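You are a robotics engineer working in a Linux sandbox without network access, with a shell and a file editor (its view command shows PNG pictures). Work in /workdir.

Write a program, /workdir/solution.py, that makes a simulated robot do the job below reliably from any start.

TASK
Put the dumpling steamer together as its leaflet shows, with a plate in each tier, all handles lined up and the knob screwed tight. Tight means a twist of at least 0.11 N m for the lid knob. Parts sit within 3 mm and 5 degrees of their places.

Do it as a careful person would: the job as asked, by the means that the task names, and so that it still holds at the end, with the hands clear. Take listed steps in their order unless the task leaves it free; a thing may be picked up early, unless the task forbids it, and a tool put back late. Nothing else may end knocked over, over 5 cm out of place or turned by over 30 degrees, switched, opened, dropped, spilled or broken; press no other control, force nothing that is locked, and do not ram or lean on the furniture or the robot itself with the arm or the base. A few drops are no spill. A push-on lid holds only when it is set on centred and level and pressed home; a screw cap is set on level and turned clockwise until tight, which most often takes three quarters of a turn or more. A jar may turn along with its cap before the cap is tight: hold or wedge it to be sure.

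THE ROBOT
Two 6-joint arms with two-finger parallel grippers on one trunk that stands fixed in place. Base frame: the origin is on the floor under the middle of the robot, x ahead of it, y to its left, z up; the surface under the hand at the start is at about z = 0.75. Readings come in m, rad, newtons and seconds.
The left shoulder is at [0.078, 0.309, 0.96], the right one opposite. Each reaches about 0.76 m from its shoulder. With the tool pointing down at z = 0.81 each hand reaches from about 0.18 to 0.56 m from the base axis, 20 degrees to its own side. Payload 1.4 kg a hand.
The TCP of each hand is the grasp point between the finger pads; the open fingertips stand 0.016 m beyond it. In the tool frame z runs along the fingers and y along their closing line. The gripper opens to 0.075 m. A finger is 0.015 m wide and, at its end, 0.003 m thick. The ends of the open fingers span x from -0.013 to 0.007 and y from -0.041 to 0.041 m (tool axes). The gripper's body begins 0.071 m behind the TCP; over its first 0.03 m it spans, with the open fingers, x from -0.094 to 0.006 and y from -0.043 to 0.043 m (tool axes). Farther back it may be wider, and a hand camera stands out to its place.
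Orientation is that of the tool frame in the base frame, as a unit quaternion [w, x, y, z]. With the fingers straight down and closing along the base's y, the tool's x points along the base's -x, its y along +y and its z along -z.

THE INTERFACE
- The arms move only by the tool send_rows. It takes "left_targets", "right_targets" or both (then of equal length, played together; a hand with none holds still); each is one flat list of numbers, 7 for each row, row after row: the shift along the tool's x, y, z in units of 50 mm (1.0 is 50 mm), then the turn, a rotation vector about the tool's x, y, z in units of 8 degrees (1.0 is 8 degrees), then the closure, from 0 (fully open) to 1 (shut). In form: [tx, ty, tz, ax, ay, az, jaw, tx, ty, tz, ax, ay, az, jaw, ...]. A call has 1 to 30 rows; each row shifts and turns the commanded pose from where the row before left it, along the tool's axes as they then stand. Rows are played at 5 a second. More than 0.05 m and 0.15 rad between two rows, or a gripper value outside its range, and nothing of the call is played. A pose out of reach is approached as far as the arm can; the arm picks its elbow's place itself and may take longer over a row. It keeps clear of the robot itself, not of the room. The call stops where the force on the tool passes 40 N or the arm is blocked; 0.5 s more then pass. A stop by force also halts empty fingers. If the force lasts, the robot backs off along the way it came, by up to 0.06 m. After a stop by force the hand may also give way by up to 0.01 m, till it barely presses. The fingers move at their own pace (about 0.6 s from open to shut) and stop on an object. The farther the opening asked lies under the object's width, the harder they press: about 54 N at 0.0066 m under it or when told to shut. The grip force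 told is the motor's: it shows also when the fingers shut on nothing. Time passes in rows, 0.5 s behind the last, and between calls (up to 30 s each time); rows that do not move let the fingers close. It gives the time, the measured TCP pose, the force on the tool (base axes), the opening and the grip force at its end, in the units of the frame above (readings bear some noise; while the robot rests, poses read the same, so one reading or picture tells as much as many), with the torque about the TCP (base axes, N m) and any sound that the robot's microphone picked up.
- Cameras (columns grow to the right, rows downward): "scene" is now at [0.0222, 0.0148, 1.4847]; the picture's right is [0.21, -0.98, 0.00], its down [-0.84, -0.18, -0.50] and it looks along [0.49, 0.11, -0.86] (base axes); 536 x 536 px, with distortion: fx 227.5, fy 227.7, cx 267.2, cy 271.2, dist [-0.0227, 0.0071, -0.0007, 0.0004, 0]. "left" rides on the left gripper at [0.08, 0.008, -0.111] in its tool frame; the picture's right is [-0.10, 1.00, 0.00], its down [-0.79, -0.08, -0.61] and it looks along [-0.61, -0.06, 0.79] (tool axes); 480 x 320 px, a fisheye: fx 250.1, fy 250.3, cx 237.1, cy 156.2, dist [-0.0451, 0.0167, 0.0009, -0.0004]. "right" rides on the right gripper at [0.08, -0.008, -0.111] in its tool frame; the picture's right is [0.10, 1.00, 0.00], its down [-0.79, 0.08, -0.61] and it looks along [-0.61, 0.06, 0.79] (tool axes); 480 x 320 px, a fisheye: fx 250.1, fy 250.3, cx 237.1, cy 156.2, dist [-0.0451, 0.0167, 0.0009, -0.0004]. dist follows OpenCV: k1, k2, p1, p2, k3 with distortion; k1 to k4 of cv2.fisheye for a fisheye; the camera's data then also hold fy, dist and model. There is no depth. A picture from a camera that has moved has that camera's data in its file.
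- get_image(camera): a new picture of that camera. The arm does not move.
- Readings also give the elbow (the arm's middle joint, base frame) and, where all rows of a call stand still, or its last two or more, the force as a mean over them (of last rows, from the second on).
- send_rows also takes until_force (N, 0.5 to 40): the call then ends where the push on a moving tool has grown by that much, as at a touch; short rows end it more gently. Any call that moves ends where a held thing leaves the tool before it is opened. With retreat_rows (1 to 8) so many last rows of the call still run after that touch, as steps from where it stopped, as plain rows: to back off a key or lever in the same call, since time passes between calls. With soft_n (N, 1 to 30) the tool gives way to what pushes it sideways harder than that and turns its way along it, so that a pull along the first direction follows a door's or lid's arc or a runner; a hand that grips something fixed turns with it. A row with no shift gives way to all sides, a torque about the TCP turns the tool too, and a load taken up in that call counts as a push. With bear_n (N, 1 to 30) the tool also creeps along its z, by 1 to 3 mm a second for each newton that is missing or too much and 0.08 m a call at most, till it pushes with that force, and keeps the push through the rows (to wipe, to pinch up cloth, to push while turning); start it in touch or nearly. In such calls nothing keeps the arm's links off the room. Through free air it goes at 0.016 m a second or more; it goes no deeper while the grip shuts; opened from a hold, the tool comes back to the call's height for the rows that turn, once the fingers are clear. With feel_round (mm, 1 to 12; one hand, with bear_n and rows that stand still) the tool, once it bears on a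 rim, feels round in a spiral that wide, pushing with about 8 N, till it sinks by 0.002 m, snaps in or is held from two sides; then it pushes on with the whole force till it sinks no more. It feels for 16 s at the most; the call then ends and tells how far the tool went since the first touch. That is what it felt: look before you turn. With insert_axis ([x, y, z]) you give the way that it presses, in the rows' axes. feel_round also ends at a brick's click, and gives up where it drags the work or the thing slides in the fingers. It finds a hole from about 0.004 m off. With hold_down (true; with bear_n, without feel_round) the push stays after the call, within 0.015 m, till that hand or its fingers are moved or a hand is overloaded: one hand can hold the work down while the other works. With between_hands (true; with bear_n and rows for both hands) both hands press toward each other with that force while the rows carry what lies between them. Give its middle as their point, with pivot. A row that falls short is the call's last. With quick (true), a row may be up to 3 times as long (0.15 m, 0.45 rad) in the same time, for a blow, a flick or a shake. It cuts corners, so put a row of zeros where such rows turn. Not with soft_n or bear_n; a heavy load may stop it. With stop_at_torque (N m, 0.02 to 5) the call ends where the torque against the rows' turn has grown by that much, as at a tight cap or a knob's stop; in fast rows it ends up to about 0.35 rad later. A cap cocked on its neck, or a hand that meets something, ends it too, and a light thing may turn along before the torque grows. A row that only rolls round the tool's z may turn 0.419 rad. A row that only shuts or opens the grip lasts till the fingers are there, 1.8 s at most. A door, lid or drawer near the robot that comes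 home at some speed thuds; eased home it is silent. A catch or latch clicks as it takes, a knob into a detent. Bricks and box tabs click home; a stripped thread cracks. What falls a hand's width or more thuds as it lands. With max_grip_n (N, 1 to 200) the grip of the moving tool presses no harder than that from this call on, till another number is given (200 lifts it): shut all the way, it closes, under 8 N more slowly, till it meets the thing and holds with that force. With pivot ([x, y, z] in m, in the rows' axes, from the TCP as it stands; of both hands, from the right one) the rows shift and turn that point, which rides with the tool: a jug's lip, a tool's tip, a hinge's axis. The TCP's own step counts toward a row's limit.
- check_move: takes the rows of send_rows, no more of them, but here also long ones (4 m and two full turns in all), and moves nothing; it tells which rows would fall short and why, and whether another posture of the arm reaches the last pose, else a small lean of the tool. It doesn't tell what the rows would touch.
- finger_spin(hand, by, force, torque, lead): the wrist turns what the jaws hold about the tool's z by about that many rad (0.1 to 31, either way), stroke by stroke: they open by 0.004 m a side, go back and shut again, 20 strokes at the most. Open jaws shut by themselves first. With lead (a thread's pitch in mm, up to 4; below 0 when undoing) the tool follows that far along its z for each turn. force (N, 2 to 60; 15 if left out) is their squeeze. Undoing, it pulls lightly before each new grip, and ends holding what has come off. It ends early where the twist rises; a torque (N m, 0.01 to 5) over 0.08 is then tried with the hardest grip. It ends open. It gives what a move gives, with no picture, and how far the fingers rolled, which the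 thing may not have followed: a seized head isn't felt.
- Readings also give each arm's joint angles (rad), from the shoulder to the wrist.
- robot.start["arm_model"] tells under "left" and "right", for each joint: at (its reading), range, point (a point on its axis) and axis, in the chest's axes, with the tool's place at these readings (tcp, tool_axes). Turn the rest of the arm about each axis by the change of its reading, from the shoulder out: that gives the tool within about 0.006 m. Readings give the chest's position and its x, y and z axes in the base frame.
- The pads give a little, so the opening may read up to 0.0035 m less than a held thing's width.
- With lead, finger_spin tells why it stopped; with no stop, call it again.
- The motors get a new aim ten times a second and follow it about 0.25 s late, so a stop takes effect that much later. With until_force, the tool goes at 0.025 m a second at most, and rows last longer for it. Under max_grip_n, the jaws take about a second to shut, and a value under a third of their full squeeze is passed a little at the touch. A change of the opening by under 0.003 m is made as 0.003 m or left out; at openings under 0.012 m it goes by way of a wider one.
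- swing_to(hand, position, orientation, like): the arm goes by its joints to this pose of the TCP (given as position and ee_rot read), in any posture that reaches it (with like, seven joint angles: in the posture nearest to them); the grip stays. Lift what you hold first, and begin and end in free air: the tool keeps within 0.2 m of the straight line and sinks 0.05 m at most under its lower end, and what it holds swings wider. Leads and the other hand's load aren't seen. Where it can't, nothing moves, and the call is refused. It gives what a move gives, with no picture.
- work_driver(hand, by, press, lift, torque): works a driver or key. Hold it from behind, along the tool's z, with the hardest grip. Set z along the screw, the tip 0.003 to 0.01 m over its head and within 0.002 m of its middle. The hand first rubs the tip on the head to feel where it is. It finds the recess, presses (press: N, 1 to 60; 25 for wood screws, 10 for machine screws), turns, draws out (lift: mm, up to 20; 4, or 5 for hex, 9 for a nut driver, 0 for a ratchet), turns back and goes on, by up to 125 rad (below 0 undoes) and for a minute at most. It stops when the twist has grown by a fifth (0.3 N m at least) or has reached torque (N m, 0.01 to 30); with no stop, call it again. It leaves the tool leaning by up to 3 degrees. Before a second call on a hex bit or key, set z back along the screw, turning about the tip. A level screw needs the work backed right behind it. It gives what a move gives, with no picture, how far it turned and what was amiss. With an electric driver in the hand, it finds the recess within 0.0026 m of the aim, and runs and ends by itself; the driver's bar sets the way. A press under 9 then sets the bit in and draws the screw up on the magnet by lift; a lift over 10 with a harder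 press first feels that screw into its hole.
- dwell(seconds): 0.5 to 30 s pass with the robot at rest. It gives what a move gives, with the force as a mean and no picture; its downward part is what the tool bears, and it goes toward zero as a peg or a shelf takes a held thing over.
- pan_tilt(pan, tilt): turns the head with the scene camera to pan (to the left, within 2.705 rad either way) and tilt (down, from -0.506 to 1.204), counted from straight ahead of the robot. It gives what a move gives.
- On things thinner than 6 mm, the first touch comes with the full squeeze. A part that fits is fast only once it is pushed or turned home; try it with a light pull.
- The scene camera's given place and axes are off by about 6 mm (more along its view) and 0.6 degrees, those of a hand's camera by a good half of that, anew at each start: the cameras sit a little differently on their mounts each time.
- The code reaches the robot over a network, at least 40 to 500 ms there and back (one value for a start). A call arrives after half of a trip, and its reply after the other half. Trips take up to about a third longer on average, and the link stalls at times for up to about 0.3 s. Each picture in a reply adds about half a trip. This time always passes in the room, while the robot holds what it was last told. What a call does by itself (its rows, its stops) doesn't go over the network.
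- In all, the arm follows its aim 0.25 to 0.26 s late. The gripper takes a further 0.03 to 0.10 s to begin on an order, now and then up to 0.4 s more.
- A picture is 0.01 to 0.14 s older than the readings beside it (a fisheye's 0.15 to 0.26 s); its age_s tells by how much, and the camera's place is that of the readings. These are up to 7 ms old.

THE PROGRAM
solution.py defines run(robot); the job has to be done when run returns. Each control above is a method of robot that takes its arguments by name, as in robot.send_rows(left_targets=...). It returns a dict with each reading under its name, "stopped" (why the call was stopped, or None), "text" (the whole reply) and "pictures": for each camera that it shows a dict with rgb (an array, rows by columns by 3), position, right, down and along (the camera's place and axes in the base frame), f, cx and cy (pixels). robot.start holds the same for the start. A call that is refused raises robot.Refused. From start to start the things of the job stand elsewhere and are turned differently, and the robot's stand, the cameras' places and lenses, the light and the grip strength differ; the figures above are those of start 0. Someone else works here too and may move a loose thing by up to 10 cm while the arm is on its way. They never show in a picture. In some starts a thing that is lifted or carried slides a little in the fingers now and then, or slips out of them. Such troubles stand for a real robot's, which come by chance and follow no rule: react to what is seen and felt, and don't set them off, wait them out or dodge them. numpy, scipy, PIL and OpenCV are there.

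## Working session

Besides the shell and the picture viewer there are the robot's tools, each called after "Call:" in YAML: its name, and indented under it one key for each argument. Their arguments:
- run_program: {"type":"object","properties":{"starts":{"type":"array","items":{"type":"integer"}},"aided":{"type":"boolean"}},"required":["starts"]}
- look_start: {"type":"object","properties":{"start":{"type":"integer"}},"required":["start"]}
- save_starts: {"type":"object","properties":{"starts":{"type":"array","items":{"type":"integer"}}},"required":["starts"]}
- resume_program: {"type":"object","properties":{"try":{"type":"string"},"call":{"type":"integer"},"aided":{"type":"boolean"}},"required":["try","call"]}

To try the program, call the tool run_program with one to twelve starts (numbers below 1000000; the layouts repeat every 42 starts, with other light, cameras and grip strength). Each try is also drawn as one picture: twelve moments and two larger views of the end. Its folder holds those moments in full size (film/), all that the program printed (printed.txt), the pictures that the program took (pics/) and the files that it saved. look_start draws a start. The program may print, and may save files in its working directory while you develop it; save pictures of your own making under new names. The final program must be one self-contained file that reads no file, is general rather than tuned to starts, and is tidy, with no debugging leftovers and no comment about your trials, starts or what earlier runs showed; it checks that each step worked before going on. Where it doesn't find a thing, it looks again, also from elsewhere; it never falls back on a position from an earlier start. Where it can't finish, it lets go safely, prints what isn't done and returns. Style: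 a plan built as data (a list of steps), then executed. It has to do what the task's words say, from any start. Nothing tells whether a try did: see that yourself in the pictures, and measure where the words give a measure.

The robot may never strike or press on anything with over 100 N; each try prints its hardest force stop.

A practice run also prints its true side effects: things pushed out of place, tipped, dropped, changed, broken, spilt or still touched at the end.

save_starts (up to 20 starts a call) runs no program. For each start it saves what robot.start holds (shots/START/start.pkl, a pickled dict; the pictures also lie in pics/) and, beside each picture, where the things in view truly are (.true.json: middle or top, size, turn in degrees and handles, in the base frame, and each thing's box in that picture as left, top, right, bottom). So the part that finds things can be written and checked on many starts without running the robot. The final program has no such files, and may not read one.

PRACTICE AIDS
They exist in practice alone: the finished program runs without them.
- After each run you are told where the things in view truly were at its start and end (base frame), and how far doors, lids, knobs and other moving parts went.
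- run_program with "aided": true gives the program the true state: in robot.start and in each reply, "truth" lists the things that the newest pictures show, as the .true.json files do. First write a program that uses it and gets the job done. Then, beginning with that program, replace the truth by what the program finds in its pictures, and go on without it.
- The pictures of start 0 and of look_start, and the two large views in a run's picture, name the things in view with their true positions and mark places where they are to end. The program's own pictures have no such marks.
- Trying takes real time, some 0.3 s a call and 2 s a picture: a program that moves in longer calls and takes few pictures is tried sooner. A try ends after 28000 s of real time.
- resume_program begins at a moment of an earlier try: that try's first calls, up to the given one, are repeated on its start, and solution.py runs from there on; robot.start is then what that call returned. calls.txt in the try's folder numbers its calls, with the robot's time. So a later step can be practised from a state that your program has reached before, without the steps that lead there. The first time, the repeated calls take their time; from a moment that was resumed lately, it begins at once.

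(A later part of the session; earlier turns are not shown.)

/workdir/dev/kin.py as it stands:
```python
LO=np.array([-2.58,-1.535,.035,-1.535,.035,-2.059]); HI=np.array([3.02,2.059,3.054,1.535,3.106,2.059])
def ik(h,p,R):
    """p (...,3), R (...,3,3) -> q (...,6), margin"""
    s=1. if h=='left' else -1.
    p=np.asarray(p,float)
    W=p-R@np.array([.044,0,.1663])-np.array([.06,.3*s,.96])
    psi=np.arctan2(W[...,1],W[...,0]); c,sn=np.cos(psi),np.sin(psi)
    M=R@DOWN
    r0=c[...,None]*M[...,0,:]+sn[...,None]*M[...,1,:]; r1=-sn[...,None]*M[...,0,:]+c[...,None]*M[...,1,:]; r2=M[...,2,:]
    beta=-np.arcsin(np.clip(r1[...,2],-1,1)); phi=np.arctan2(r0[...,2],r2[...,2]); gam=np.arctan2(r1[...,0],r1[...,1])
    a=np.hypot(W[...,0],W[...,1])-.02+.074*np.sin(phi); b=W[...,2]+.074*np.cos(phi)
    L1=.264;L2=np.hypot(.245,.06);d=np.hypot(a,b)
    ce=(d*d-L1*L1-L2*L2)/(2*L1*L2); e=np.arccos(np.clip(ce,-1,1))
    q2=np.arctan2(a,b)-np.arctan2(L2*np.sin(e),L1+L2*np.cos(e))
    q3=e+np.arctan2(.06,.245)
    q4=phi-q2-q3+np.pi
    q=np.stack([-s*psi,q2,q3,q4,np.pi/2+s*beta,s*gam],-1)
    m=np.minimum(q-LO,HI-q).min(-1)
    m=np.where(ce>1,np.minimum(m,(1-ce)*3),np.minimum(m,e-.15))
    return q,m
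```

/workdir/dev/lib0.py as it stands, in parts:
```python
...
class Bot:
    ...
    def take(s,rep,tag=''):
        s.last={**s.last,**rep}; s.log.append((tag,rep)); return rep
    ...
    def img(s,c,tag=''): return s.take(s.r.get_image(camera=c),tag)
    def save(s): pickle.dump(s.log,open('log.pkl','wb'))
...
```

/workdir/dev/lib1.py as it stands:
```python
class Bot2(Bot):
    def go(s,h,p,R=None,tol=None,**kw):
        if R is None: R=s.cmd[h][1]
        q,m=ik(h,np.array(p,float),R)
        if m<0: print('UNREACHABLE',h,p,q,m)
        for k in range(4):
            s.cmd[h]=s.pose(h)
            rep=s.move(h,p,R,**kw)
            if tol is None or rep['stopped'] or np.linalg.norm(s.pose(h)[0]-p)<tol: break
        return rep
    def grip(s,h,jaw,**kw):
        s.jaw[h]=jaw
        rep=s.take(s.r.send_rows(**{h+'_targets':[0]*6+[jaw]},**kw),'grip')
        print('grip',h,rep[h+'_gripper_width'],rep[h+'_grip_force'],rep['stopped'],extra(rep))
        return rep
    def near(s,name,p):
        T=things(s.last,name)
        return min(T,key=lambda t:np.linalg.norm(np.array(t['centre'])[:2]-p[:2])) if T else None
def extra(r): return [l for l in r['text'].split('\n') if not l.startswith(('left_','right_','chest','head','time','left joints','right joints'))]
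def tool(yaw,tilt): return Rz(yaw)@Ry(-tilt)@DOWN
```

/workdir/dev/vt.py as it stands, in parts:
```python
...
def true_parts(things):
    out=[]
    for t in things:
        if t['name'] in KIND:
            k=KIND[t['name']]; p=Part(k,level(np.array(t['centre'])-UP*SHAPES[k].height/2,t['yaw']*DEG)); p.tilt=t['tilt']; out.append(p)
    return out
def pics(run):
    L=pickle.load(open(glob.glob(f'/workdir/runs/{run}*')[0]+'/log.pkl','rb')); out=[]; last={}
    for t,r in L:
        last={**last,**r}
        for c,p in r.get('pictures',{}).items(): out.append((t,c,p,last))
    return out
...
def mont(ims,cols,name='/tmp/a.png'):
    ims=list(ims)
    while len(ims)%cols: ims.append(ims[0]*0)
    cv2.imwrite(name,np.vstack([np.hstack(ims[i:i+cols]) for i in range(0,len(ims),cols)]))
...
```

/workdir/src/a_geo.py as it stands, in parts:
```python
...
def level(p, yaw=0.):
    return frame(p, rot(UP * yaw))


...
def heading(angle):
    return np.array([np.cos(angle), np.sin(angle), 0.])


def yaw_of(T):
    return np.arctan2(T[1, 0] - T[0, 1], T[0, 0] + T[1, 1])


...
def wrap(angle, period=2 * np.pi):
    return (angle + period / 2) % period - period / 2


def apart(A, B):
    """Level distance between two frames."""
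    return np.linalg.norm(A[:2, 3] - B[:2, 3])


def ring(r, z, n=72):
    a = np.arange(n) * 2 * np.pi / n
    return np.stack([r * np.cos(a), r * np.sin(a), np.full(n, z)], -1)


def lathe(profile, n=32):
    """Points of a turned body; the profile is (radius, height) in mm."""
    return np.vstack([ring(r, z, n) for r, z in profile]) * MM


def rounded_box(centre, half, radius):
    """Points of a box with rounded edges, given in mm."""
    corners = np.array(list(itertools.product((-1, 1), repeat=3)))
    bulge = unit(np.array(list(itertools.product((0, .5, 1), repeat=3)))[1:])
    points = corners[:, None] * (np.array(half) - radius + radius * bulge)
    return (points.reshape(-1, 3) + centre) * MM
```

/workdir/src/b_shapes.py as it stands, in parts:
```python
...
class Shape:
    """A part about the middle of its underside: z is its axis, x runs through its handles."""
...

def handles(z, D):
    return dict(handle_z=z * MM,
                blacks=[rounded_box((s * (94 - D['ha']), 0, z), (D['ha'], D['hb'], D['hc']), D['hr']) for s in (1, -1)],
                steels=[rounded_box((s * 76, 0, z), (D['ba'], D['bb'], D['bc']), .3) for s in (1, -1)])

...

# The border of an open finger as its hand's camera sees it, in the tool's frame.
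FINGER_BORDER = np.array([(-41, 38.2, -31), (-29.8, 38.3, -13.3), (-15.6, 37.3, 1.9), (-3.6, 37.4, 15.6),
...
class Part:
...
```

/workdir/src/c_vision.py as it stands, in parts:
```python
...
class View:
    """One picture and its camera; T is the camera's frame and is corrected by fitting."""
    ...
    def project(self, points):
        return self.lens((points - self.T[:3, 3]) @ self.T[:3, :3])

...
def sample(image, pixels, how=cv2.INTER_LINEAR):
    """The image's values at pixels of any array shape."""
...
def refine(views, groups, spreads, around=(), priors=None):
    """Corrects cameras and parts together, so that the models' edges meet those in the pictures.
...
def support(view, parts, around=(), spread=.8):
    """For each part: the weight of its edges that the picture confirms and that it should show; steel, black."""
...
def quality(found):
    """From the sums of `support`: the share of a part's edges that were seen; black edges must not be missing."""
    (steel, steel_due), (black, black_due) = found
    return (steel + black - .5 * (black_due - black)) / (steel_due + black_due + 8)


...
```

```bash
cd /workdir; python3 - <<'E'
s=open('src/b_shapes.py').read()
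i=s.index("def handles("); j=s.index("# The border of an open finger")
s=s[:i]+'''def handles(z):
    return dict(handle_z=z * MM,
                blacks=[rounded_box((side * 85.9, 0, z), (8.1, 17.7, 5), 3.4) for side in (1, -1)],
                steels=[rounded_box((side * 75.5, 0, z), (4.5, 12, 2.5), .3) for side in (1, -1)])


SHAPES = {
    'pot': Shape(72 * MM, 70 * MM, rings=[(71, 69.6, .85, 1), (72, 1.8, 0, .4)],
                 walls=[(71, 0, 67)], discs=[(0, 70, 2)], **handles(55.1)),
    'tier': Shape(72 * MM, 52 * MM,
                  rings=[(71, 51.7, .85, 1), (61.8, 12.9, 0, .6), (69.2, 13.8, 0, .4), (71.8, 9.4, 0, .4), (61.8, 0, 0, .5)],
                  walls=[(71, 11, 49), (65, 1, 11)], discs=[(63, 71, 12)], **handles(39.4)),
    'lid': Shape(72 * MM, 44 * MM, rings=[(72, 11.9, 0, 1)],
                 walls=[(66.5, 1, 10)], discs=[(0, 71, 11), (0, 60, 18), (0, 45, 24), (0, 25, 29)], **handles(15.1)),
    'plate': Shape(67 * MM, 25 * MM, rings=[(67, 2.6, 0, 1), (62.2, 2, 0, .5)], discs=[(0, 66, 1)],
                   blacks=[lathe([(8.1, 20.6), (8.1, 25.1)]), lathe([(6.8, 4), (6.8, 20.6)])]),
    'knob': Shape(16 * MM, 24 * MM, blacks=[lathe([(15.7, 15.6), (15.7, 22.4), (8, 24)]), lathe([(10.9, 0), (10.9, 15.6)])]),
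}

'''+s[j:]
open('src/b_shapes.py','w').write(s)
E
cat > dev/e8.py <<'E'
def run(robot):
    b=Bot2(robot); b.log.append(('start',robot.start))
    import io,contextlib
    try:
      with contextlib.redirect_stdout(io.StringIO()):
        b.go('left',[.17,.55,1.02],tool(60,10)); b.go('right',[.24,-.33,1.0],tool(0,0))
        b.take(robot.pan_tilt(pan=.33,tilt=.95)); b.img('scene')
    finally:
        b.save()
E
cat dev/lib0.py dev/kin.py dev/lib1.py dev/e8.py > solution.py
python3 - <<'E'
import json,glob
for i in range(40):
    T=json.load(open(glob.glob(f'/workdir/shots/{i}/pics/*scene.true.json')[0]))['things']
    f=lambda n:[t for t in T if t['name']==n]
    print(i,f('steamer pot')[0]['centre'][:2] if f('steamer pot') else None,[t['centre'][:2] for t in f('lid knob')],end='; ')
E
```

```text
0 [0.407, 0.154] [[0.486, -0.266]]; 1 [0.475, 0.068] [[0.57, -0.354]]; 2 [0.424, 0.058] [[0.432, -0.295]]; 3 [0.475, 0.168] [[0.316, -0.237]]; 4 [0.425, 0.118] [[0.528, -0.28]]; 5 [0.476, 0.114] [[0.567, -0.234]]; 6 [0.519, 0.098] [[0.547, -0.351]]; 7 [0.456, 0.108] [[0.275, -0.216]]; 8 [0.4, 0.115] [[0.567, -0.255]]; 9 [0.475, 0.168] [[0.586, -0.251]]; 10 [0.425, 0.118] [[0.445, -0.254]]; 11 [0.461, 0.166] [[0.468, -0.203]]; 12 [0.364, 0.104] [[0.397, -0.259]]; 13 [0.366, 0.102] [[0.534, 0.08]]; 14 [0.414, 0.103] [[0.401, -0.257]]; 15 [0.527, 0.165] [[0.351, 0.11]]; 16 [0.475, 0.168] [[0.603, -0.208]]; 17 [0.475, 0.118] [[0.34, 0.125]]; 18 [0.419, 0.153] [[0.273, 0.15]]; 19 [0.475, 0.168] [[0.515, -0.089]]; 20 [0.362, 0.111] [[0.209, 0.071]]; 21 [0.403, 0.097] [[0.211, -0.105]]; 22 [0.525, 0.068] [[0.585, -0.338]]; 23 [0.475, 0.168] [[0.612, 0.134]]; 24 [0.462, 0.157] [[0.597, -0.233]]; 25 [0.41, 0.099] [[0.522, -0.23]]; 26 [0.475, 0.168] [[0.405, -0.088]]; 27 [0.362, 0.091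] [[0.387, -0.359]]; 28 [0.425, 0.118] [[0.278, 0.041]]; 29 [0.52, 0.114] [[0.518, -0.266]]; 30 [0.411, 0.143] [[0.557, -0.25]]; 31 [0.475, 0.168] [[0.542, -0.186]]; 32 [0.425, 0.118] [[0.576, 0.105]]; 33 [0.352, 0.1] [[0.453, -0.312]]; 34 [0.421, 0.163] [[0.424, -0.329]]; 35 [0.425, 0.118] [[0.51, -0.273]]; 36 [0.525, 0.168] [[0.505, -0.223]]; 37 [0.399, 0.108] [[0.58, 0.035]]; 38 [0.475, 0.165] [[0.57, -0.188]]; 39 [0.373, 0.16] [[0.399, -0.004]]; 
```

Call:
run_program:
  starts: [1,6,13,15,20,21,23,27,28,34,36,37]
  aided: true

```text
start 1: the program ran to its end; ended at 6 s after 4 calls; force stops 0; side effects: none; picture: runs/012_start1/film.png
truly, at the start (base frame, m): steamer pot middle [0.475, 0.068, 0.785], turned -90.0 degrees; steamer tier middle [0.365, 0.29, 0.784], turned -62.0 degrees; perforated plate middle [0.326, -0.149, 0.77], turned -15.0 degrees; steamer tier middle [0.535, 0.29, 0.784], turned -62.0 degrees; perforated plate middle [0.595, -0.145, 0.77], turned -106.0 degrees; steamer tier middle [0.365, 0.48, 0.784], turned -62.0 degrees; perforated plate middle [0.374, -0.366, 0.77], turned 133.0 degrees; steamer lid middle [0.535, 0.48, 0.78], turned -62.0 degrees; lid knob middle [0.57, -0.354, 0.77], turned -60.0 degrees; tier board middle [0.45, 0.385, 0.754], turned -90.0 degrees; plate board middle [0.429, -0.244, 0.754], turned -91.0 degrees
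truly, at the end (base frame, m): steamer pot middle [0.475, 0.068, 0.785], turned -90.0 degrees; steamer tier middle [0.365, 0.29, 0.784], turned -62.0 degrees; perforated plate middle [0.326, -0.149, 0.77], turned -15.0 degrees; steamer tier middle [0.535, 0.29, 0.784], turned -62.0 degrees; perforated plate middle [0.595, -0.145, 0.77], turned -106.0 degrees; steamer tier middle [0.365, 0.48, 0.784], turned -62.0 degrees; perforated plate middle [0.374, -0.366, 0.77], turned 133.0 degrees; steamer lid middle [0.535, 0.48, 0.78], turned -62.0 degrees; lid knob middle [0.57, -0.354, 0.77], turned -60.0 degrees; plate board middle [0.429, -0.244, 0.754], turned -91.0 degrees; tier board middle [0.45, 0.385, 0.754], turned -90.0 degrees

start 6: the program ran to its end; ended at 6 s after 4 calls; force stops 0; side effects: none; picture: runs/012_start6/film.png
truly, at the start (base frame, m): steamer pot middle [0.519, 0.098, 0.785], turned -90.0 degrees; steamer tier middle [0.438, 0.367, 0.784], turned -64.0 degrees; perforated plate middle [0.414, -0.108, 0.77], turned -91.0 degrees; steamer tier middle [0.608, 0.361, 0.784], turned -64.0 degrees; perforated plate middle [0.676, -0.112, 0.769], turned 161.0 degrees; steamer tier middle [0.445, 0.557, 0.784], turned -64.0 degrees; perforated plate middle [0.433, -0.309, 0.77], turned -164.0 degrees; steamer lid middle [0.615, 0.551, 0.78], turned -64.0 degrees; lid knob middle [0.547, -0.351, 0.77], turned 176.0 degrees; plate board middle [0.494, -0.191, 0.754], turned -91.0 degrees; tier board middle [0.527, 0.459, 0.754], turned -92.0 degrees
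truly, at the end (base frame, m): steamer pot middle [0.519, 0.098, 0.785], turned -90.0 degrees; steamer tier middle [0.438, 0.367, 0.784], turned -64.0 degrees; perforated plate middle [0.414, -0.108, 0.77], turned -91.0 degrees; steamer tier middle [0.608, 0.361, 0.784], turned -64.0 degrees; perforated plate middle [0.676, -0.112, 0.769], turned 161.0 degrees; steamer tier middle [0.445, 0.557, 0.784], turned -64.0 degrees; perforated plate middle [0.433, -0.309, 0.77], turned -164.0 degrees; steamer lid middle [0.615, 0.551, 0.78], turned -64.0 degrees; lid knob middle [0.547, -0.351, 0.77], turned 176.0 degrees; plate board middle [0.494, -0.191, 0.754], turned -91.0 degrees

start 13: the program ran to its end; ended at 6 s after 4 calls; force stops 0; side effects: none; picture: runs/012_start13/film.png
truly, at the start (base frame, m): steamer pot middle [0.366, 0.102, 0.785], turned -92.0 degrees; steamer tier middle [0.265, 0.34, 0.784], turned -62.0 degrees; perforated plate middle [0.274, -0.137, 0.77], turned -85.0 degrees; steamer tier middle [0.435, 0.34, 0.784], turned -62.0 degrees; perforated plate middle [0.451, -0.115, 0.77], turned -85.0 degrees; steamer tier middle [0.265, 0.53, 0.784], turned -62.0 degrees; perforated plate middle [0.453, -0.317, 0.77], turned 53.0 degrees; steamer lid middle [0.435, 0.53, 0.78], turned -62.0 degrees; lid knob middle [0.534, 0.08, 0.762], turned 44.0 degrees; tier board middle [0.35, 0.435, 0.754], turned -90.0 degrees; plate board middle [0.376, -0.203, 0.754], turned -85.0 degrees
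truly, at the end (base frame, m): steamer pot middle [0.366, 0.102, 0.785], turned -92.0 degrees; steamer tier middle [0.265, 0.34, 0.784], turned -62.0 degrees; perforated plate middle [0.274, -0.137, 0.77], turned -85.0 degrees; steamer tier middle [0.435, 0.34, 0.784], turned -62.0 degrees; perforated plate middle [0.451, -0.115, 0.77], turned -85.0 degrees; steamer tier middle [0.265, 0.53, 0.784], turned -62.0 degrees; perforated plate middle [0.453, -0.317, 0.77], turned 53.0 degrees; steamer lid middle [0.435, 0.53, 0.78], turned -62.0 degrees; lid knob middle [0.534, 0.08, 0.762], turned 44.0 degrees; plate board middle [0.376, -0.203, 0.754], turned -85.0 degrees; tier board middle [0.35, 0.435, 0.754], turned -90.0 degrees

start 15: the program ran to its end; ended at 5 s after 4 calls; force stops 0; side effects: none; picture: runs/012_start15/film.png
truly, at the start (base frame, m): steamer pot middle [0.527, 0.165, 0.785], turned -88.0 degrees; steamer tier middle [0.415, 0.39, 0.784], turned -62.0 degrees; perforated plate middle [0.391, -0.108, 0.77], turned -90.0 degrees; steamer tier middle [0.585, 0.39, 0.784], turned -62.0 degrees; perforated plate middle [0.628, -0.278, 0.77], turned 39.0 degrees; steamer tier middle [0.415, 0.58, 0.784], turned -62.0 degrees; perforated plate middle [0.419, -0.293, 0.77], turned 23.0 degrees; steamer lid middle [0.585, 0.58, 0.78], turned -62.0 degrees; lid knob middle [0.351, 0.11, 0.762], turned -14.0 degrees; tier board middle [0.5, 0.485, 0.754], turned -90.0 degrees; plate board middle [0.52, -0.15, 0.754], turned -93.0 degrees
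truly, at the end (base frame, m): steamer pot middle [0.527, 0.165, 0.785], turned -88.0 degrees; steamer tier middle [0.415, 0.39, 0.784], turned -62.0 degrees; perforated plate middle [0.391, -0.108, 0.77], turned -90.0 degrees; steamer tier middle [0.585, 0.39, 0.784], turned -62.0 degrees; perforated plate middle [0.628, -0.278, 0.77], turned 39.0 degrees; steamer tier middle [0.415, 0.58, 0.784], turned -62.0 degrees; perforated plate middle [0.419, -0.293, 0.77], turned 23.0 degrees; steamer lid middle [0.585, 0.58, 0.78], turned -62.0 degrees; lid knob middle [0.351, 0.11, 0.762], turned -14.0 degrees; plate board middle [0.52, -0.15, 0.754], turned -93.0 degrees; tier board middle [0.5, 0.485, 0.754], turned -90.0 degrees

start 20: the program ran to its end; ended at 6 s after 4 calls; force stops 0; side effects: none; picture: runs/012_start20/film.png
truly, at the start (base frame, m): steamer pot middle [0.362, 0.111, 0.785], turned -96.0 degrees; steamer tier middle [0.265, 0.34, 0.784], turned -62.0 degrees; perforated plate middle [0.28, -0.111, 0.77], turned -1.0 degrees; steamer tier middle [0.514, 0.308, 0.783], turned -173.0 degrees; perforated plate middle [0.438, -0.333, 0.77], turned -157.0 degrees; steamer tier middle [0.254, 0.6, 0.784], turned -65.0 degrees; perforated plate middle [0.247, -0.312, 0.77], turned -22.0 degrees; steamer lid middle [0.505, 0.546, 0.78], turned -69.0 degrees; lid knob middle [0.209, 0.071, 0.762], turned 169.0 degrees; tier board middle [0.35, 0.435, 0.754], turned -90.0 degrees; plate board middle [0.374, -0.18, 0.754], turned -92.0 degrees
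truly, at the end (base frame, m): steamer pot middle [0.362, 0.111, 0.785], turned -96.0 degrees; steamer tier middle [0.265, 0.34, 0.784], turned -62.0 degrees; perforated plate middle [0.28, -0.111, 0.77], turned -1.0 degrees; steamer tier middle [0.514, 0.308, 0.783], turned -173.0 degrees; perforated plate middle [0.438, -0.333, 0.77], turned -157.0 degrees; steamer tier middle [0.254, 0.6, 0.784], turned -65.0 degrees; perforated plate middle [0.247, -0.312, 0.77], turned -22.0 degrees; steamer lid middle [0.505, 0.546, 0.78], turned -69.0 degrees; lid knob middle [0.209, 0.071, 0.762], turned 169.0 degrees; plate board middle [0.374, -0.18, 0.754], turned -92.0 degrees; tier board middle [0.35, 0.435, 0.754], turned -90.0 degrees

start 21: the program ran to its end; ended at 5 s after 4 calls; force stops 0; side effects: none; picture: runs/012_start21/film.png
truly, at the start (base frame, m): steamer pot middle [0.403, 0.097, 0.785], turned -91.0 degrees; steamer tier middle [0.315, 0.34, 0.784], turned -62.0 degrees; perforated plate middle [0.375, -0.092, 0.77], turned -97.0 degrees; steamer tier middle [0.485, 0.34, 0.784], turned -62.0 degrees; perforated plate middle [0.548, -0.152, 0.77], turned -101.0 degrees; steamer tier middle [0.315, 0.53, 0.784], turned -62.0 degrees; perforated plate middle [0.345, -0.349, 0.77], turned -66.0 degrees; steamer lid middle [0.485, 0.53, 0.78], turned -62.0 degrees; lid knob middle [0.211, -0.105, 0.762], turned 146.0 degrees; tier board middle [0.4, 0.435, 0.754], turned -90.0 degrees; plate board middle [0.419, -0.201, 0.754], turned -91.0 degrees
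truly, at the end (base frame, m): steamer pot middle [0.403, 0.097, 0.785], turned -91.0 degrees; steamer tier middle [0.315, 0.34, 0.784], turned -62.0 degrees; perforated plate middle [0.375, -0.092, 0.77], turned -97.0 degrees; steamer tier middle [0.485, 0.34, 0.784], turned -62.0 degrees; perforated plate middle [0.548, -0.152, 0.77], turned -101.0 degrees; steamer tier middle [0.315, 0.53, 0.784], turned -62.0 degrees; perforated plate middle [0.345, -0.349, 0.77], turned -66.0 degrees; steamer lid middle [0.485, 0.53, 0.78], turned -62.0 degrees; lid knob middle [0.211, -0.105, 0.762], turned 146.0 degrees; plate board middle [0.419, -0.201, 0.754], turned -91.0 degrees; tier board middle [0.4, 0.435, 0.754], turned -90.0 degrees

start 23: the program ran to its end; ended at 7 s after 4 calls; force stops 0; side effects: none; picture: runs/012_start23/film.png
truly, at the start (base frame, m): steamer pot middle [0.475, 0.168, 0.785], turned -90.0 degrees; steamer tier middle [0.365, 0.39, 0.784], turned -62.0 degrees; perforated plate middle [0.357, -0.03, 0.77], turned 149.0 degrees; steamer tier middle [0.535, 0.39, 0.784], turned -62.0 degrees; perforated plate middle [0.532, -0.043, 0.77], turned -90.0 degrees; steamer tier middle [0.365, 0.58, 0.784], turned -62.0 degrees; perforated plate middle [0.472, -0.246, 0.77], turned 173.0 degrees; steamer lid middle [0.535, 0.58, 0.78], turned -62.0 degrees; lid knob middle [0.612, 0.134, 0.762], turned 176.0 degrees; plate board middle [0.45, -0.125, 0.754], turned -90.0 degrees; tier board middle [0.45, 0.485, 0.754], turned -90.0 degrees
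truly, at the end (base frame, m): steamer pot middle [0.475, 0.168, 0.785], turned -90.0 degrees; steamer tier middle [0.365, 0.39, 0.784], turned -62.0 degrees; perforated plate middle [0.357, -0.03, 0.77], turned 149.0 degrees; steamer tier middle [0.535, 0.39, 0.784], turned -62.0 degrees; perforated plate middle [0.532, -0.043, 0.77], turned -90.0 degrees; steamer tier middle [0.365, 0.58, 0.784], turned -62.0 degrees; perforated plate middle [0.472, -0.246, 0.77], turned 173.0 degrees; steamer lid middle [0.535, 0.58, 0.78], turned -62.0 degrees; lid knob middle [0.612, 0.134, 0.762], turned 176.0 degrees; plate board middle [0.45, -0.125, 0.754], turned -90.0 degrees; tier board middle [0.45, 0.485, 0.754], turned -90.0 degrees

start 27: the program ran to its end; ended at 7 s after 4 calls; force stops 0; side effects: none; picture: runs/012_start27/film.png
truly, at the start (base frame, m): steamer pot middle [0.362, 0.091, 0.785], turned -93.0 degrees; steamer tier middle [0.236, 0.345, 0.784], turned 88.0 degrees; perforated plate middle [0.255, -0.128, 0.77], turned -86.0 degrees; steamer tier middle [0.436, 0.34, 0.784], turned -62.0 degrees; perforated plate middle [0.445, -0.121, 0.77], turned -82.0 degrees; steamer tier middle [0.235, 0.572, 0.784], turned -85.0 degrees; perforated plate middle [0.228, -0.329, 0.77], turned -53.0 degrees; steamer lid middle [0.429, 0.572, 0.78], turned -92.0 degrees; lid knob middle [0.387, -0.359, 0.77], turned 98.0 degrees; plate board middle [0.342, -0.204, 0.754], turned -86.0 degrees
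truly, at the end (base frame, m): steamer pot middle [0.362, 0.091, 0.785], turned -93.0 degrees; steamer tier middle [0.236, 0.345, 0.784], turned 88.0 degrees; perforated plate middle [0.255, -0.128, 0.77], turned -86.0 degrees; steamer tier middle [0.436, 0.34, 0.784], turned -62.0 degrees; perforated plate middle [0.445, -0.121, 0.77], turned -82.0 degrees; steamer tier middle [0.235, 0.572, 0.784], turned -85.0 degrees; perforated plate middle [0.228, -0.329, 0.77], turned -53.0 degrees; steamer lid middle [0.429, 0.572, 0.78], turned -92.0 degrees; lid knob middle [0.387, -0.359, 0.77], turned 98.0 degrees; plate board middle [0.342, -0.204, 0.754], turned -86.0 degrees; tier board middle [0.351, 0.435, 0.754], turned -90.0 degrees

start 28: the program ran to its end; ended at 5 s after 4 calls; force stops 0; side effects: none; picture: runs/012_start28/film.png
truly, at the start (base frame, m): steamer pot middle [0.425, 0.118, 0.785], turned -90.0 degrees; steamer tier middle [0.315, 0.34, 0.784], turned -62.0 degrees; perforated plate middle [0.318, -0.093, 0.77], turned -90.0 degrees; steamer tier middle [0.485, 0.34, 0.784], turned -62.0 degrees; perforated plate middle [0.569, -0.098, 0.77], turned 36.0 degrees; steamer tier middle [0.32, 0.611, 0.784], turned -6.0 degrees; perforated plate middle [0.284, -0.319, 0.77], turned 108.0 degrees; steamer lid middle [0.51, 0.581, 0.78], turned -90.0 degrees; lid knob middle [0.278, 0.041, 0.762], turned -121.0 degrees; plate board middle [0.4, -0.175, 0.754], turned -90.0 degrees; tier board middle [0.4, 0.435, 0.754], turned -90.0 degrees
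truly, at the end (base frame, m): steamer pot middle [0.425, 0.118, 0.785], turned -90.0 degrees; steamer tier middle [0.315, 0.34, 0.784], turned -62.0 degrees; perforated plate middle [0.318, -0.093, 0.77], turned -90.0 degrees; steamer tier middle [0.485, 0.34, 0.784], turned -62.0 degrees; perforated plate middle [0.569, -0.098, 0.77], turned 36.0 degrees; steamer tier middle [0.32, 0.611, 0.784], turned -6.0 degrees; perforated plate middle [0.284, -0.319, 0.77], turned 108.0 degrees; steamer lid middle [0.51, 0.581, 0.78], turned -90.0 degrees; lid knob middle [0.278, 0.041, 0.762], turned -121.0 degrees; plate board middle [0.4, -0.175, 0.754], turned -90.0 degrees; tier board middle [0.4, 0.435, 0.754], turned -90.0 degrees

start 34: the program ran to its end; ended at 6 s after 4 calls; force stops 0; side effects: none; picture: runs/012_start34/film.png
truly, at the start (base frame, m): steamer pot middle [0.421, 0.163, 0.785], turned -89.0 degrees; steamer tier middle [0.315, 0.39, 0.784], turned -62.0 degrees; perforated plate middle [0.272, -0.031, 0.77], turned 80.0 degrees; steamer tier middle [0.485, 0.39, 0.784], turned -62.0 degrees; perforated plate middle [0.543, -0.117, 0.77], turned 62.0 degrees; steamer tier middle [0.315, 0.58, 0.784], turned -62.0 degrees; perforated plate middle [0.264, -0.24, 0.77], turned -35.0 degrees; steamer lid middle [0.547, 0.605, 0.78], turned 2.0 degrees; lid knob middle [0.424, -0.329, 0.762], turned -10.0 degrees; plate board middle [0.392, -0.122, 0.754], turned -91.0 degrees; tier board middle [0.4, 0.485, 0.754], turned -90.0 degrees
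truly, at the end (base frame, m): steamer pot middle [0.421, 0.163, 0.785], turned -89.0 degrees; steamer tier middle [0.315, 0.39, 0.784], turned -62.0 degrees; perforated plate middle [0.272, -0.031, 0.77], turned 80.0 degrees; steamer tier middle [0.485, 0.39, 0.784], turned -62.0 degrees; perforated plate middle [0.543, -0.117, 0.77], turned 62.0 degrees; steamer tier middle [0.315, 0.58, 0.784], turned -62.0 degrees; perforated plate middle [0.264, -0.24, 0.77], turned -35.0 degrees; steamer lid middle [0.547, 0.605, 0.78], turned 2.0 degrees; lid knob middle [0.424, -0.329, 0.762], turned -10.0 degrees; tier board middle [0.4, 0.485, 0.754], turned -90.0 degrees; plate board middle [0.392, -0.122, 0.754], turned -91.0 degrees

start 36: the program ran to its end; ended at 5 s after 4 calls; force stops 0; side effects: none; picture: runs/012_start36/film.png
truly, at the start (base frame, m): steamer pot middle [0.525, 0.168, 0.785], turned -90.0 degrees; steamer tier middle [0.415, 0.39, 0.784], turned -62.0 degrees; perforated plate middle [0.43, -0.034, 0.77], turned 75.0 degrees; steamer tier middle [0.585, 0.39, 0.784], turned -62.0 degrees; perforated plate middle [0.655, -0.054, 0.77], turned -47.0 degrees; steamer tier middle [0.415, 0.58, 0.784], turned -62.0 degrees; perforated plate middle [0.362, -0.231, 0.77], turned 17.0 degrees; steamer lid middle [0.585, 0.58, 0.78], turned -62.0 degrees; lid knob middle [0.505, -0.223, 0.77], turned -102.0 degrees; plate board middle [0.494, -0.127, 0.754], turned -96.0 degrees; tier board middle [0.5, 0.485, 0.754], turned -90.0 degrees
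truly, at the end (base frame, m): steamer pot middle [0.525, 0.168, 0.785], turned -90.0 degrees; steamer tier middle [0.415, 0.39, 0.784], turned -62.0 degrees; perforated plate middle [0.43, -0.034, 0.77], turned 75.0 degrees; steamer tier middle [0.585, 0.39, 0.784], turned -62.0 degrees; perforated plate middle [0.655, -0.054, 0.77], turned -47.0 degrees; steamer tier middle [0.415, 0.58, 0.784], turned -62.0 degrees; perforated plate middle [0.362, -0.231, 0.77], turned 17.0 degrees; steamer lid middle [0.585, 0.58, 0.78], turned -62.0 degrees; lid knob middle [0.505, -0.223, 0.77], turned -102.0 degrees; plate board middle [0.494, -0.127, 0.754], turned -96.0 degrees; tier board middle [0.5, 0.485, 0.754], turned -90.0 degrees

start 37: the program ran to its end; ended at 5 s after 4 calls; force stops 0; side effects: none; picture: runs/012_start37/film.png
truly, at the start (base frame, m): steamer pot middle [0.399, 0.108, 0.785], turned -89.0 degrees; steamer tier middle [0.349, 0.347, 0.784], turned -57.0 degrees; perforated plate middle [0.29, -0.087, 0.77], turned 83.0 degrees; steamer tier middle [0.519, 0.362, 0.784], turned -57.0 degrees; perforated plate middle [0.512, -0.242, 0.77], turned 123.0 degrees; steamer tier middle [0.333, 0.537, 0.784], turned -57.0 degrees; perforated plate middle [0.293, -0.258, 0.77], turned -92.0 degrees; steamer lid middle [0.502, 0.552, 0.78], turned -57.0 degrees; lid knob middle [0.58, 0.035, 0.762], turned -158.0 degrees; plate board middle [0.378, -0.179, 0.754], turned -92.0 degrees; tier board middle [0.426, 0.45, 0.754], turned -85.0 degrees
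truly, at the end (base frame, m): steamer pot middle [0.399, 0.108, 0.785], turned -89.0 degrees; steamer tier middle [0.349, 0.347, 0.784], turned -57.0 degrees; perforated plate middle [0.29, -0.087, 0.77], turned 83.0 degrees; steamer tier middle [0.519, 0.362, 0.784], turned -57.0 degrees; perforated plate middle [0.512, -0.242, 0.77], turned 123.0 degrees; steamer tier middle [0.333, 0.537, 0.784], turned -57.0 degrees; perforated plate middle [0.293, -0.258, 0.77], turned -92.0 degrees; steamer lid middle [0.502, 0.552, 0.78], turned -57.0 degrees; lid knob middle [0.58, 0.035, 0.762], turned -158.0 degrees; plate board middle [0.378, -0.179, 0.754], turned -92.0 degrees; tier board middle [0.426, 0.45, 0.754], turned -85.0 degrees
```

```bash
cd /workdir; cat > /tmp/t7.py <<'E'
exec(open('/workdir/dev/vt.py').read())
ims=[]
for s in (1,6,13,15,20,21,23,27,28,34,36,37):
    t,c,p,r=pics(f'012_start{s}')[-1] if s!=1 else pics('012_start1/')[-1]
    ims.append(cv2.resize(p['rgb'][185:405,110:450,::-1],None,fx=1.8,fy=1.8,interpolation=cv2.INTER_CUBIC))
mont(ims,3)
E
sed -i "s#glob.glob(f'/workdir/runs/{run}\*')\[0\]#sorted(glob.glob(f'/workdir/runs/{run}*'))[0]#" dev/vt.py; sed -i "s# if s!=1 else .*##" /tmp/t7.py; python3 /tmp/t7.py
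```

```text
(no output)
```

View /tmp/a.png

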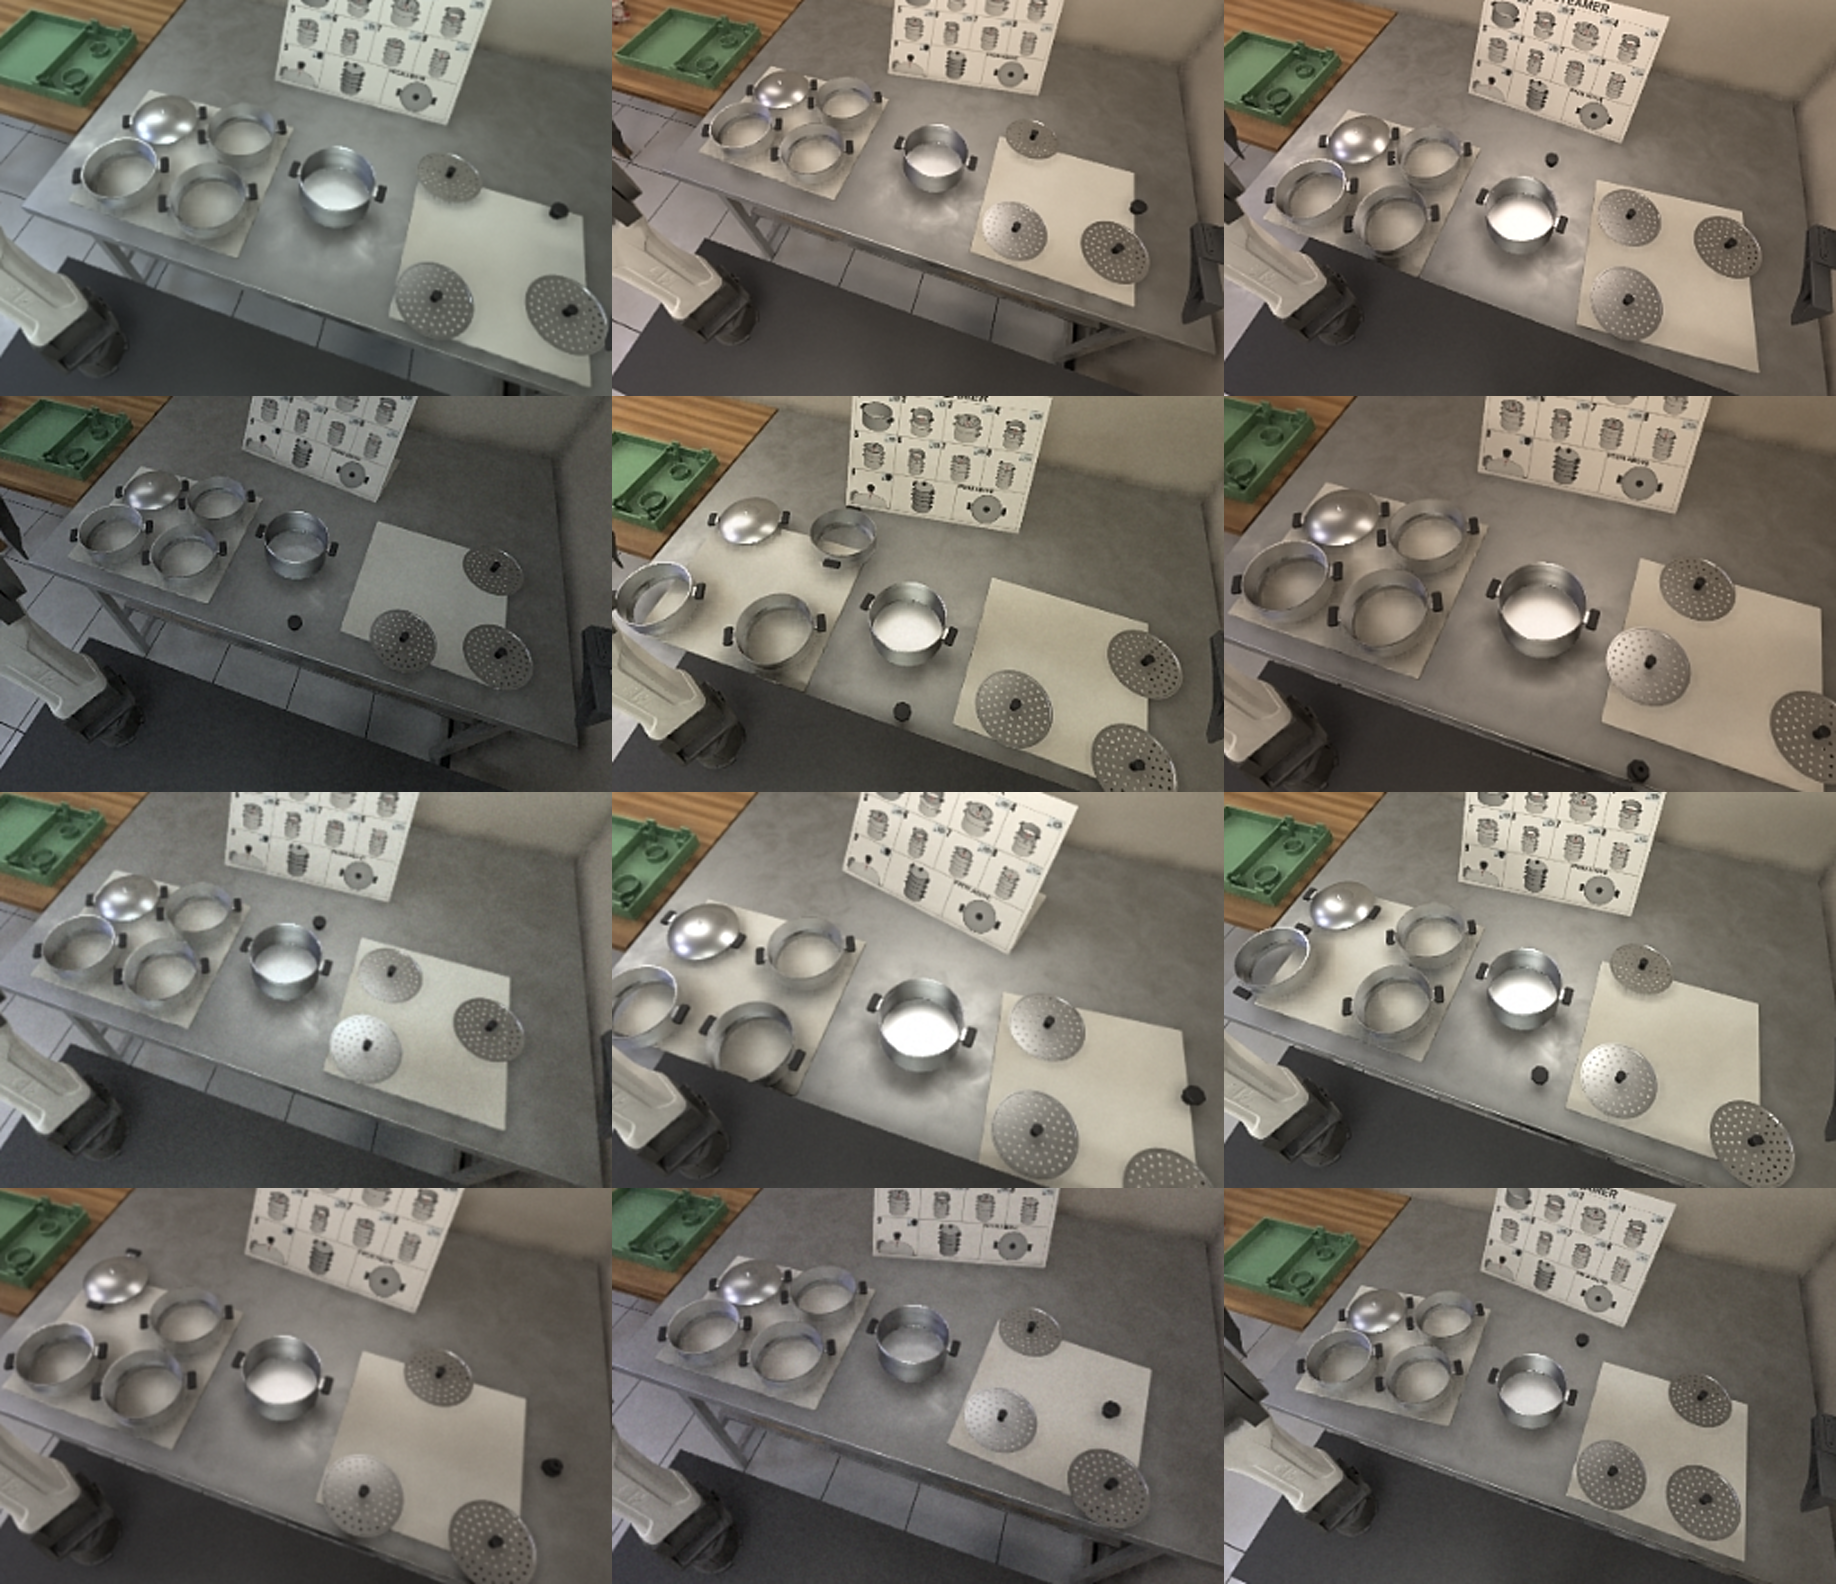

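```bash
cd /workdir; cat > src/d_scene.py <<'E'


# ---------------------------------------------------------------- finding the parts from the head

TABLE = .75
BOARD = 8 * MM
CELL = 2.5 * MM
GRID = np.stack(np.meshgrid(np.arange(.05, .86, CELL), np.arange(-.56, .86, CELL), indexing='ij'), -1)
FIXED = np.full(6, 1e-6)


def spread_of(shift, lift, tilt, yaw):
    """How far a part may lie from where it is believed: mm sideways, mm up or down, degrees, degrees."""
    return np.array([shift * MM, shift * MM, lift * MM, tilt * DEG, tilt * DEG, yaw * DEG]) + 1e-6


def from_above(view, image, z):
    """The image as a map of the level plane at height z."""
    return sample(image, view.project(np.dstack([GRID, np.full(GRID.shape[:2], z)])))


def darkness(view):
    """How much darker small spots are than their surroundings, from 0 to 1."""
    ground = cv2.morphologyEx(view.grey, cv2.MORPH_CLOSE, cv2.getStructuringElement(cv2.MORPH_ELLIPSE, (17, 17)))
    return np.clip(((ground - view.grey) / (ground + 5) - .15) / .3, 0, 1) * view.open


def proposals(view, kind, z, count):
    """Frames at which a part of this kind may stand with its underside at height z, the likeliest first."""
    shape = SHAPES[kind]

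    def at(image, offset):
        return np.roll(image, -np.round(offset[:2] / CELL).astype(int), (0, 1))

    dark = from_above(view, darkness(view), z + (shape.handle_z or .7 * shape.height))
    yaw = np.zeros(dark.shape)
    if kind == 'knob':
        score = cv2.GaussianBlur(dark, (0, 0), 3.5) - cv2.GaussianBlur(dark, (0, 0), 10)
    else:
        radius, height = np.array(shape.rings[0][:2]) * MM
        top = from_above(view, view.grey, z + height)
        slope = np.dstack(np.gradient(np.log(top + 20)))
        score = sum(at(np.clip((np.abs(slope @ d[:2]) - .7 * np.abs(slope @ [-d[1], d[0]])) / .04, 0, 1), d * radius)
                    for d in ring(1, 0, 36)) / 36
        score, dark = cv2.GaussianBlur(score, (0, 0), 1), cv2.GaussianBlur(dark, (0, 0), 1.7)
        if shape.handle_z:
            yaws = np.arange(0, np.pi, 3 * DEG)
            pairs = np.array([at(dark, heading(a) * .086) + at(dark, heading(a) * -.086) for a in yaws]) / 2
            dark, yaw = pairs.max(0), yaws[pairs.argmax(0)]
        score = score + .7 * dark
    score = np.float32(score)
    peaks = np.argwhere((score >= cv2.dilate(score, np.ones((9, 9)))) & (GRID[..., 0] > .13) & (GRID[..., 0] < .78))
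    peaks = peaks[np.argsort(-score[tuple(peaks.T)])][:count]
    return [level([*GRID[i, j], z], yaw[i, j]) for i, j in peaks]


def settle(view, parts, sigma, around=()):
    """Fits parts that stand as one to a view whose camera stays as it is. Returns the fit's quality."""
    loose, view.sigma = view.sigma, FIXED
    refine([view], [(parts, sigma)], (3, 2, 1.5, 1, 1), around)
    view.sigma = loose
    return quality(support(view, parts, around).sum(0))
E
sed -i "s/\[a-c\]_/[a-d]_/" dev/vt.py
cat > /tmp/t8.py <<'E'
exec(open('/workdir/dev/vt.py').read())
import time
for s in (1,6,13,15,20,21,23,27,28,34,36,37):
    t,c,p,r=pics(f'012_start{s}')[-1]; v=View(p); A=true_parts(r['truth']); t0=time.time(); line={}
    for kind,n in (('pot',7),('tier',8),('lid',7),('plate',6),('knob',14)):
        for rank,T in enumerate(proposals(v,kind,TABLE+(0 if kind=='pot' else .005),n)):
            a=Part(kind,T); q=settle(v,[a],spread_of(8,3,3,8) if kind!='pot' else spread_of(8,3,1,8))
            b=min(A,key=lambda x:apart(x.T,a.T)); d=apart(b.T,a.T)
            key=(b.kind+str(A.index(b))) if d<.06 else 'none'
            line.setdefault(key,{}); 
            if q>line[key].get(kind,(-9,))[0]: line[key][kind]=(q,rank,d,wrap(yaw_of(a.T)-yaw_of(b.T),np.pi)/DEG)
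    print(s,round(time.time()-t0,1),' | '.join(k+' '+' '.join(f'{kk[:2]}{int(100*q)}'+(f'(#{rk},{d*1e3:.0f}mm'+(f',{y:.0f}d)' if SHAPES[kk].handle_z else ')') if k.startswith(kk) else '') for kk,(q,rk,d,y) in line[k].items() if q>.15 or k.startswith(kk)) for k in sorted(line)))
E
python3 /tmp/t8.py
```

```text
1 1.0 knob8 kn37(#0,10mm) | lid7 ti33 li61(#1,4mm,-2d) pl32 | none po34 ti31 li36 pl26 kn35 | plate2 pl56(#1,4mm) | plate4 pl52(#3,10mm) | plate6 pl66(#0,7mm) | pot0 po53(#0,5mm,-0d) ti49 li40 | tier1 po43 ti48(#2,2mm,-1d) li37 | tier3 ti43(#6,4mm,-1d) li44 | tier5 po52 ti58(#1,3mm,-1d) li49
6 0.9 knob8 kn30(#0,7mm) | lid7 po37 ti41 li60(#0,18mm,1d) pl27 | none po30 ti26 li27 pl30 kn28 | plate2 pl59(#1,7mm) | plate4 pl55(#2,8mm) | plate6 pl66(#0,6mm) | pot0 po56(#0,8mm,1d) ti48 li44 | tier1 po48 ti50(#2,15mm,-0d) li41 | tier3 po45 ti47(#3,17mm,-3d) | tier5 po55 ti55(#1,16mm,1d) li47
13 0.9 knob8 kn28(#0,12mm) | lid7 po43 ti46 li67(#0,28mm,1d) pl37 | none li21 pl31 kn25 | plate2 pl55(#2,13mm) | plate4 pl59(#1,13mm) | plate6 pl68(#0,12mm) | pot0 po55(#1,14mm,-1d) ti45 li36 | tier1 po48 ti52(#3,21mm,-0d) li40 | tier3 po45 ti47(#5,22mm,-0d) | tier5 po55 ti55(#0,27mm,-0d) li47
15 0.9 knob8 kn33(#0,2mm) | lid7 po42 ti44 li65(#0,16mm,-0d) pl25 | none po29 ti29 li23 pl26 kn27 | plate2 pl53(#1,4mm) | plate4 pl58(#2,2mm) | plate6 pl65(#0,2mm) | pot0 po64(#1,5mm,-1d) ti52 li38 | tier1 po50 ti51(#3,10mm,0d) li34 | tier3 po46 ti48(#0,12mm,-1d) li38 | tier5 po54 ti55(#1,14mm,1d) li50
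20 0.9 knob8 kn41(#0,14mm) | lid7 ti37 li68(#0,13mm,-1d) | none po32 ti33 li35 pl27 kn28 | plate2 pl65(#2,9mm) | plate4 pl69(#0,8mm) | plate6 pl67(#1,8mm) | pot0 po57(#1,11mm,0d) ti48 li37 | tier1 po51 ti52(#0,12mm,0d) li47 | tier5 po52 ti49(#3,14mm,6d) li42 pl28
21 0.9 knob8 kn50(#0,3mm) | lid7 po45 ti41 li71(#0,10mm,1d) pl27 kn18 | none po30 ti25 pl28 kn30 | plate2 pl62(#2,10mm) | plate4 pl61(#1,11mm) | plate6 pl71(#0,10mm) | pot0 po59(#0,8mm,-0d) ti49 li23 | tier1 po50 ti54(#2,9mm,-0d) li37 | tier3 po47 ti49(#3,10mm,0d) li35 | tier5 po57 ti62(#0,8mm,0d) li51
23 0.9 knob8 kn31(#0,9mm) | lid7 po34 ti41 li66(#0,9mm,-1d) pl31 | none ti16 li26 pl22 kn29 | plate2 pl56(#1,9mm) | plate4 pl52(#2,9mm) | plate6 pl65(#0,11mm) | pot0 po55(#0,6mm,-1d) ti51 li43 | tier1 po45 ti49(#2,7mm,-0d) li40 | tier3 po39 ti42(#3,7mm,-1d) li38 | tier5 po50 ti53(#1,7mm,-1d) li54
27 0.9 knob8 kn43(#0,9mm) | lid7 li72(#0,7mm,-0d) pl23 | none po29 ti29 pl30 kn26 | plate2 pl62(#0,8mm) | plate4 pl55(#2,8mm) | plate6 pl50(#1,7mm) | pot0 po54(#0,7mm,-0d) ti47 li36 | tier1 po40 ti45(#2,6mm,-0d) li33 | tier3 po45 ti47(#3,7mm,0d) li35 | tier5 po53 ti56(#1,5mm,1d) li38
28 0.9 knob8 kn42(#0,11mm) | lid7 ti37 li68(#0,20mm,1d) | none po33 pl35 kn27 | plate2 pl55(#2,9mm) | plate4 pl60(#1,11mm) | plate6 pl68(#0,8mm) | pot0 po58(#0,10mm,0d) ti48 li37 | tier1 po50 ti50(#2,13mm,0d) li41 | tier3 po48 ti50(#3,14mm,0d) | tier5 po61 ti55(#0,18mm,-1d) li45
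34 1.0 knob8 kn32(#0,12mm) | lid7 po33 ti30 li63(#2,21mm,-1d) pl28 | none po15 ti16 li20 pl24 kn29 | plate2 pl48(#2,6mm) | plate4 pl54(#1,4mm) | plate6 pl65(#0,3mm) | pot0 po57(#2,8mm,-1d) ti47 li44 | tier1 po51 ti51(#1,13mm,-1d) li38 | tier3 po43 ti45(#3,15mm,-0d) | tier5 po57 ti54(#0,17mm,-1d) li48
36 0.9 knob8 kn37(#0,9mm) | lid7 ti37 li60(#0,18mm,-2d) pl25 kn16 | none po36 ti26 li26 pl20 kn25 | plate2 pl50(#2,9mm) | plate4 pl54(#1,11mm) | plate6 pl60(#0,9mm) | pot0 po57(#0,12mm,0d) ti52 li41 | tier1 po47 ti52(#2,13mm,-1d) li42 | tier3 po43 ti46(#1,13mm,-1d) li43 | tier5 po48 ti52(#3,16mm,0d) li56
37 1.0 knob8 kn29(#0,7mm) | lid7 po37 ti37 li60(#1,13mm,0d) pl28 | none po34 ti31 pl26 kn26 | plate2 pl66(#1,10mm) | plate4 pl60(#2,10mm) | plate6 pl65(#0,10mm) | pot0 po59(#0,9mm,0d) ti51 li46 | tier1 po45 ti51(#2,12mm,-0d) li40 | tier3 po42 ti46(#3,10mm,1d) li43 | tier5 po50 ti55(#1,14mm,-1d) li55
```

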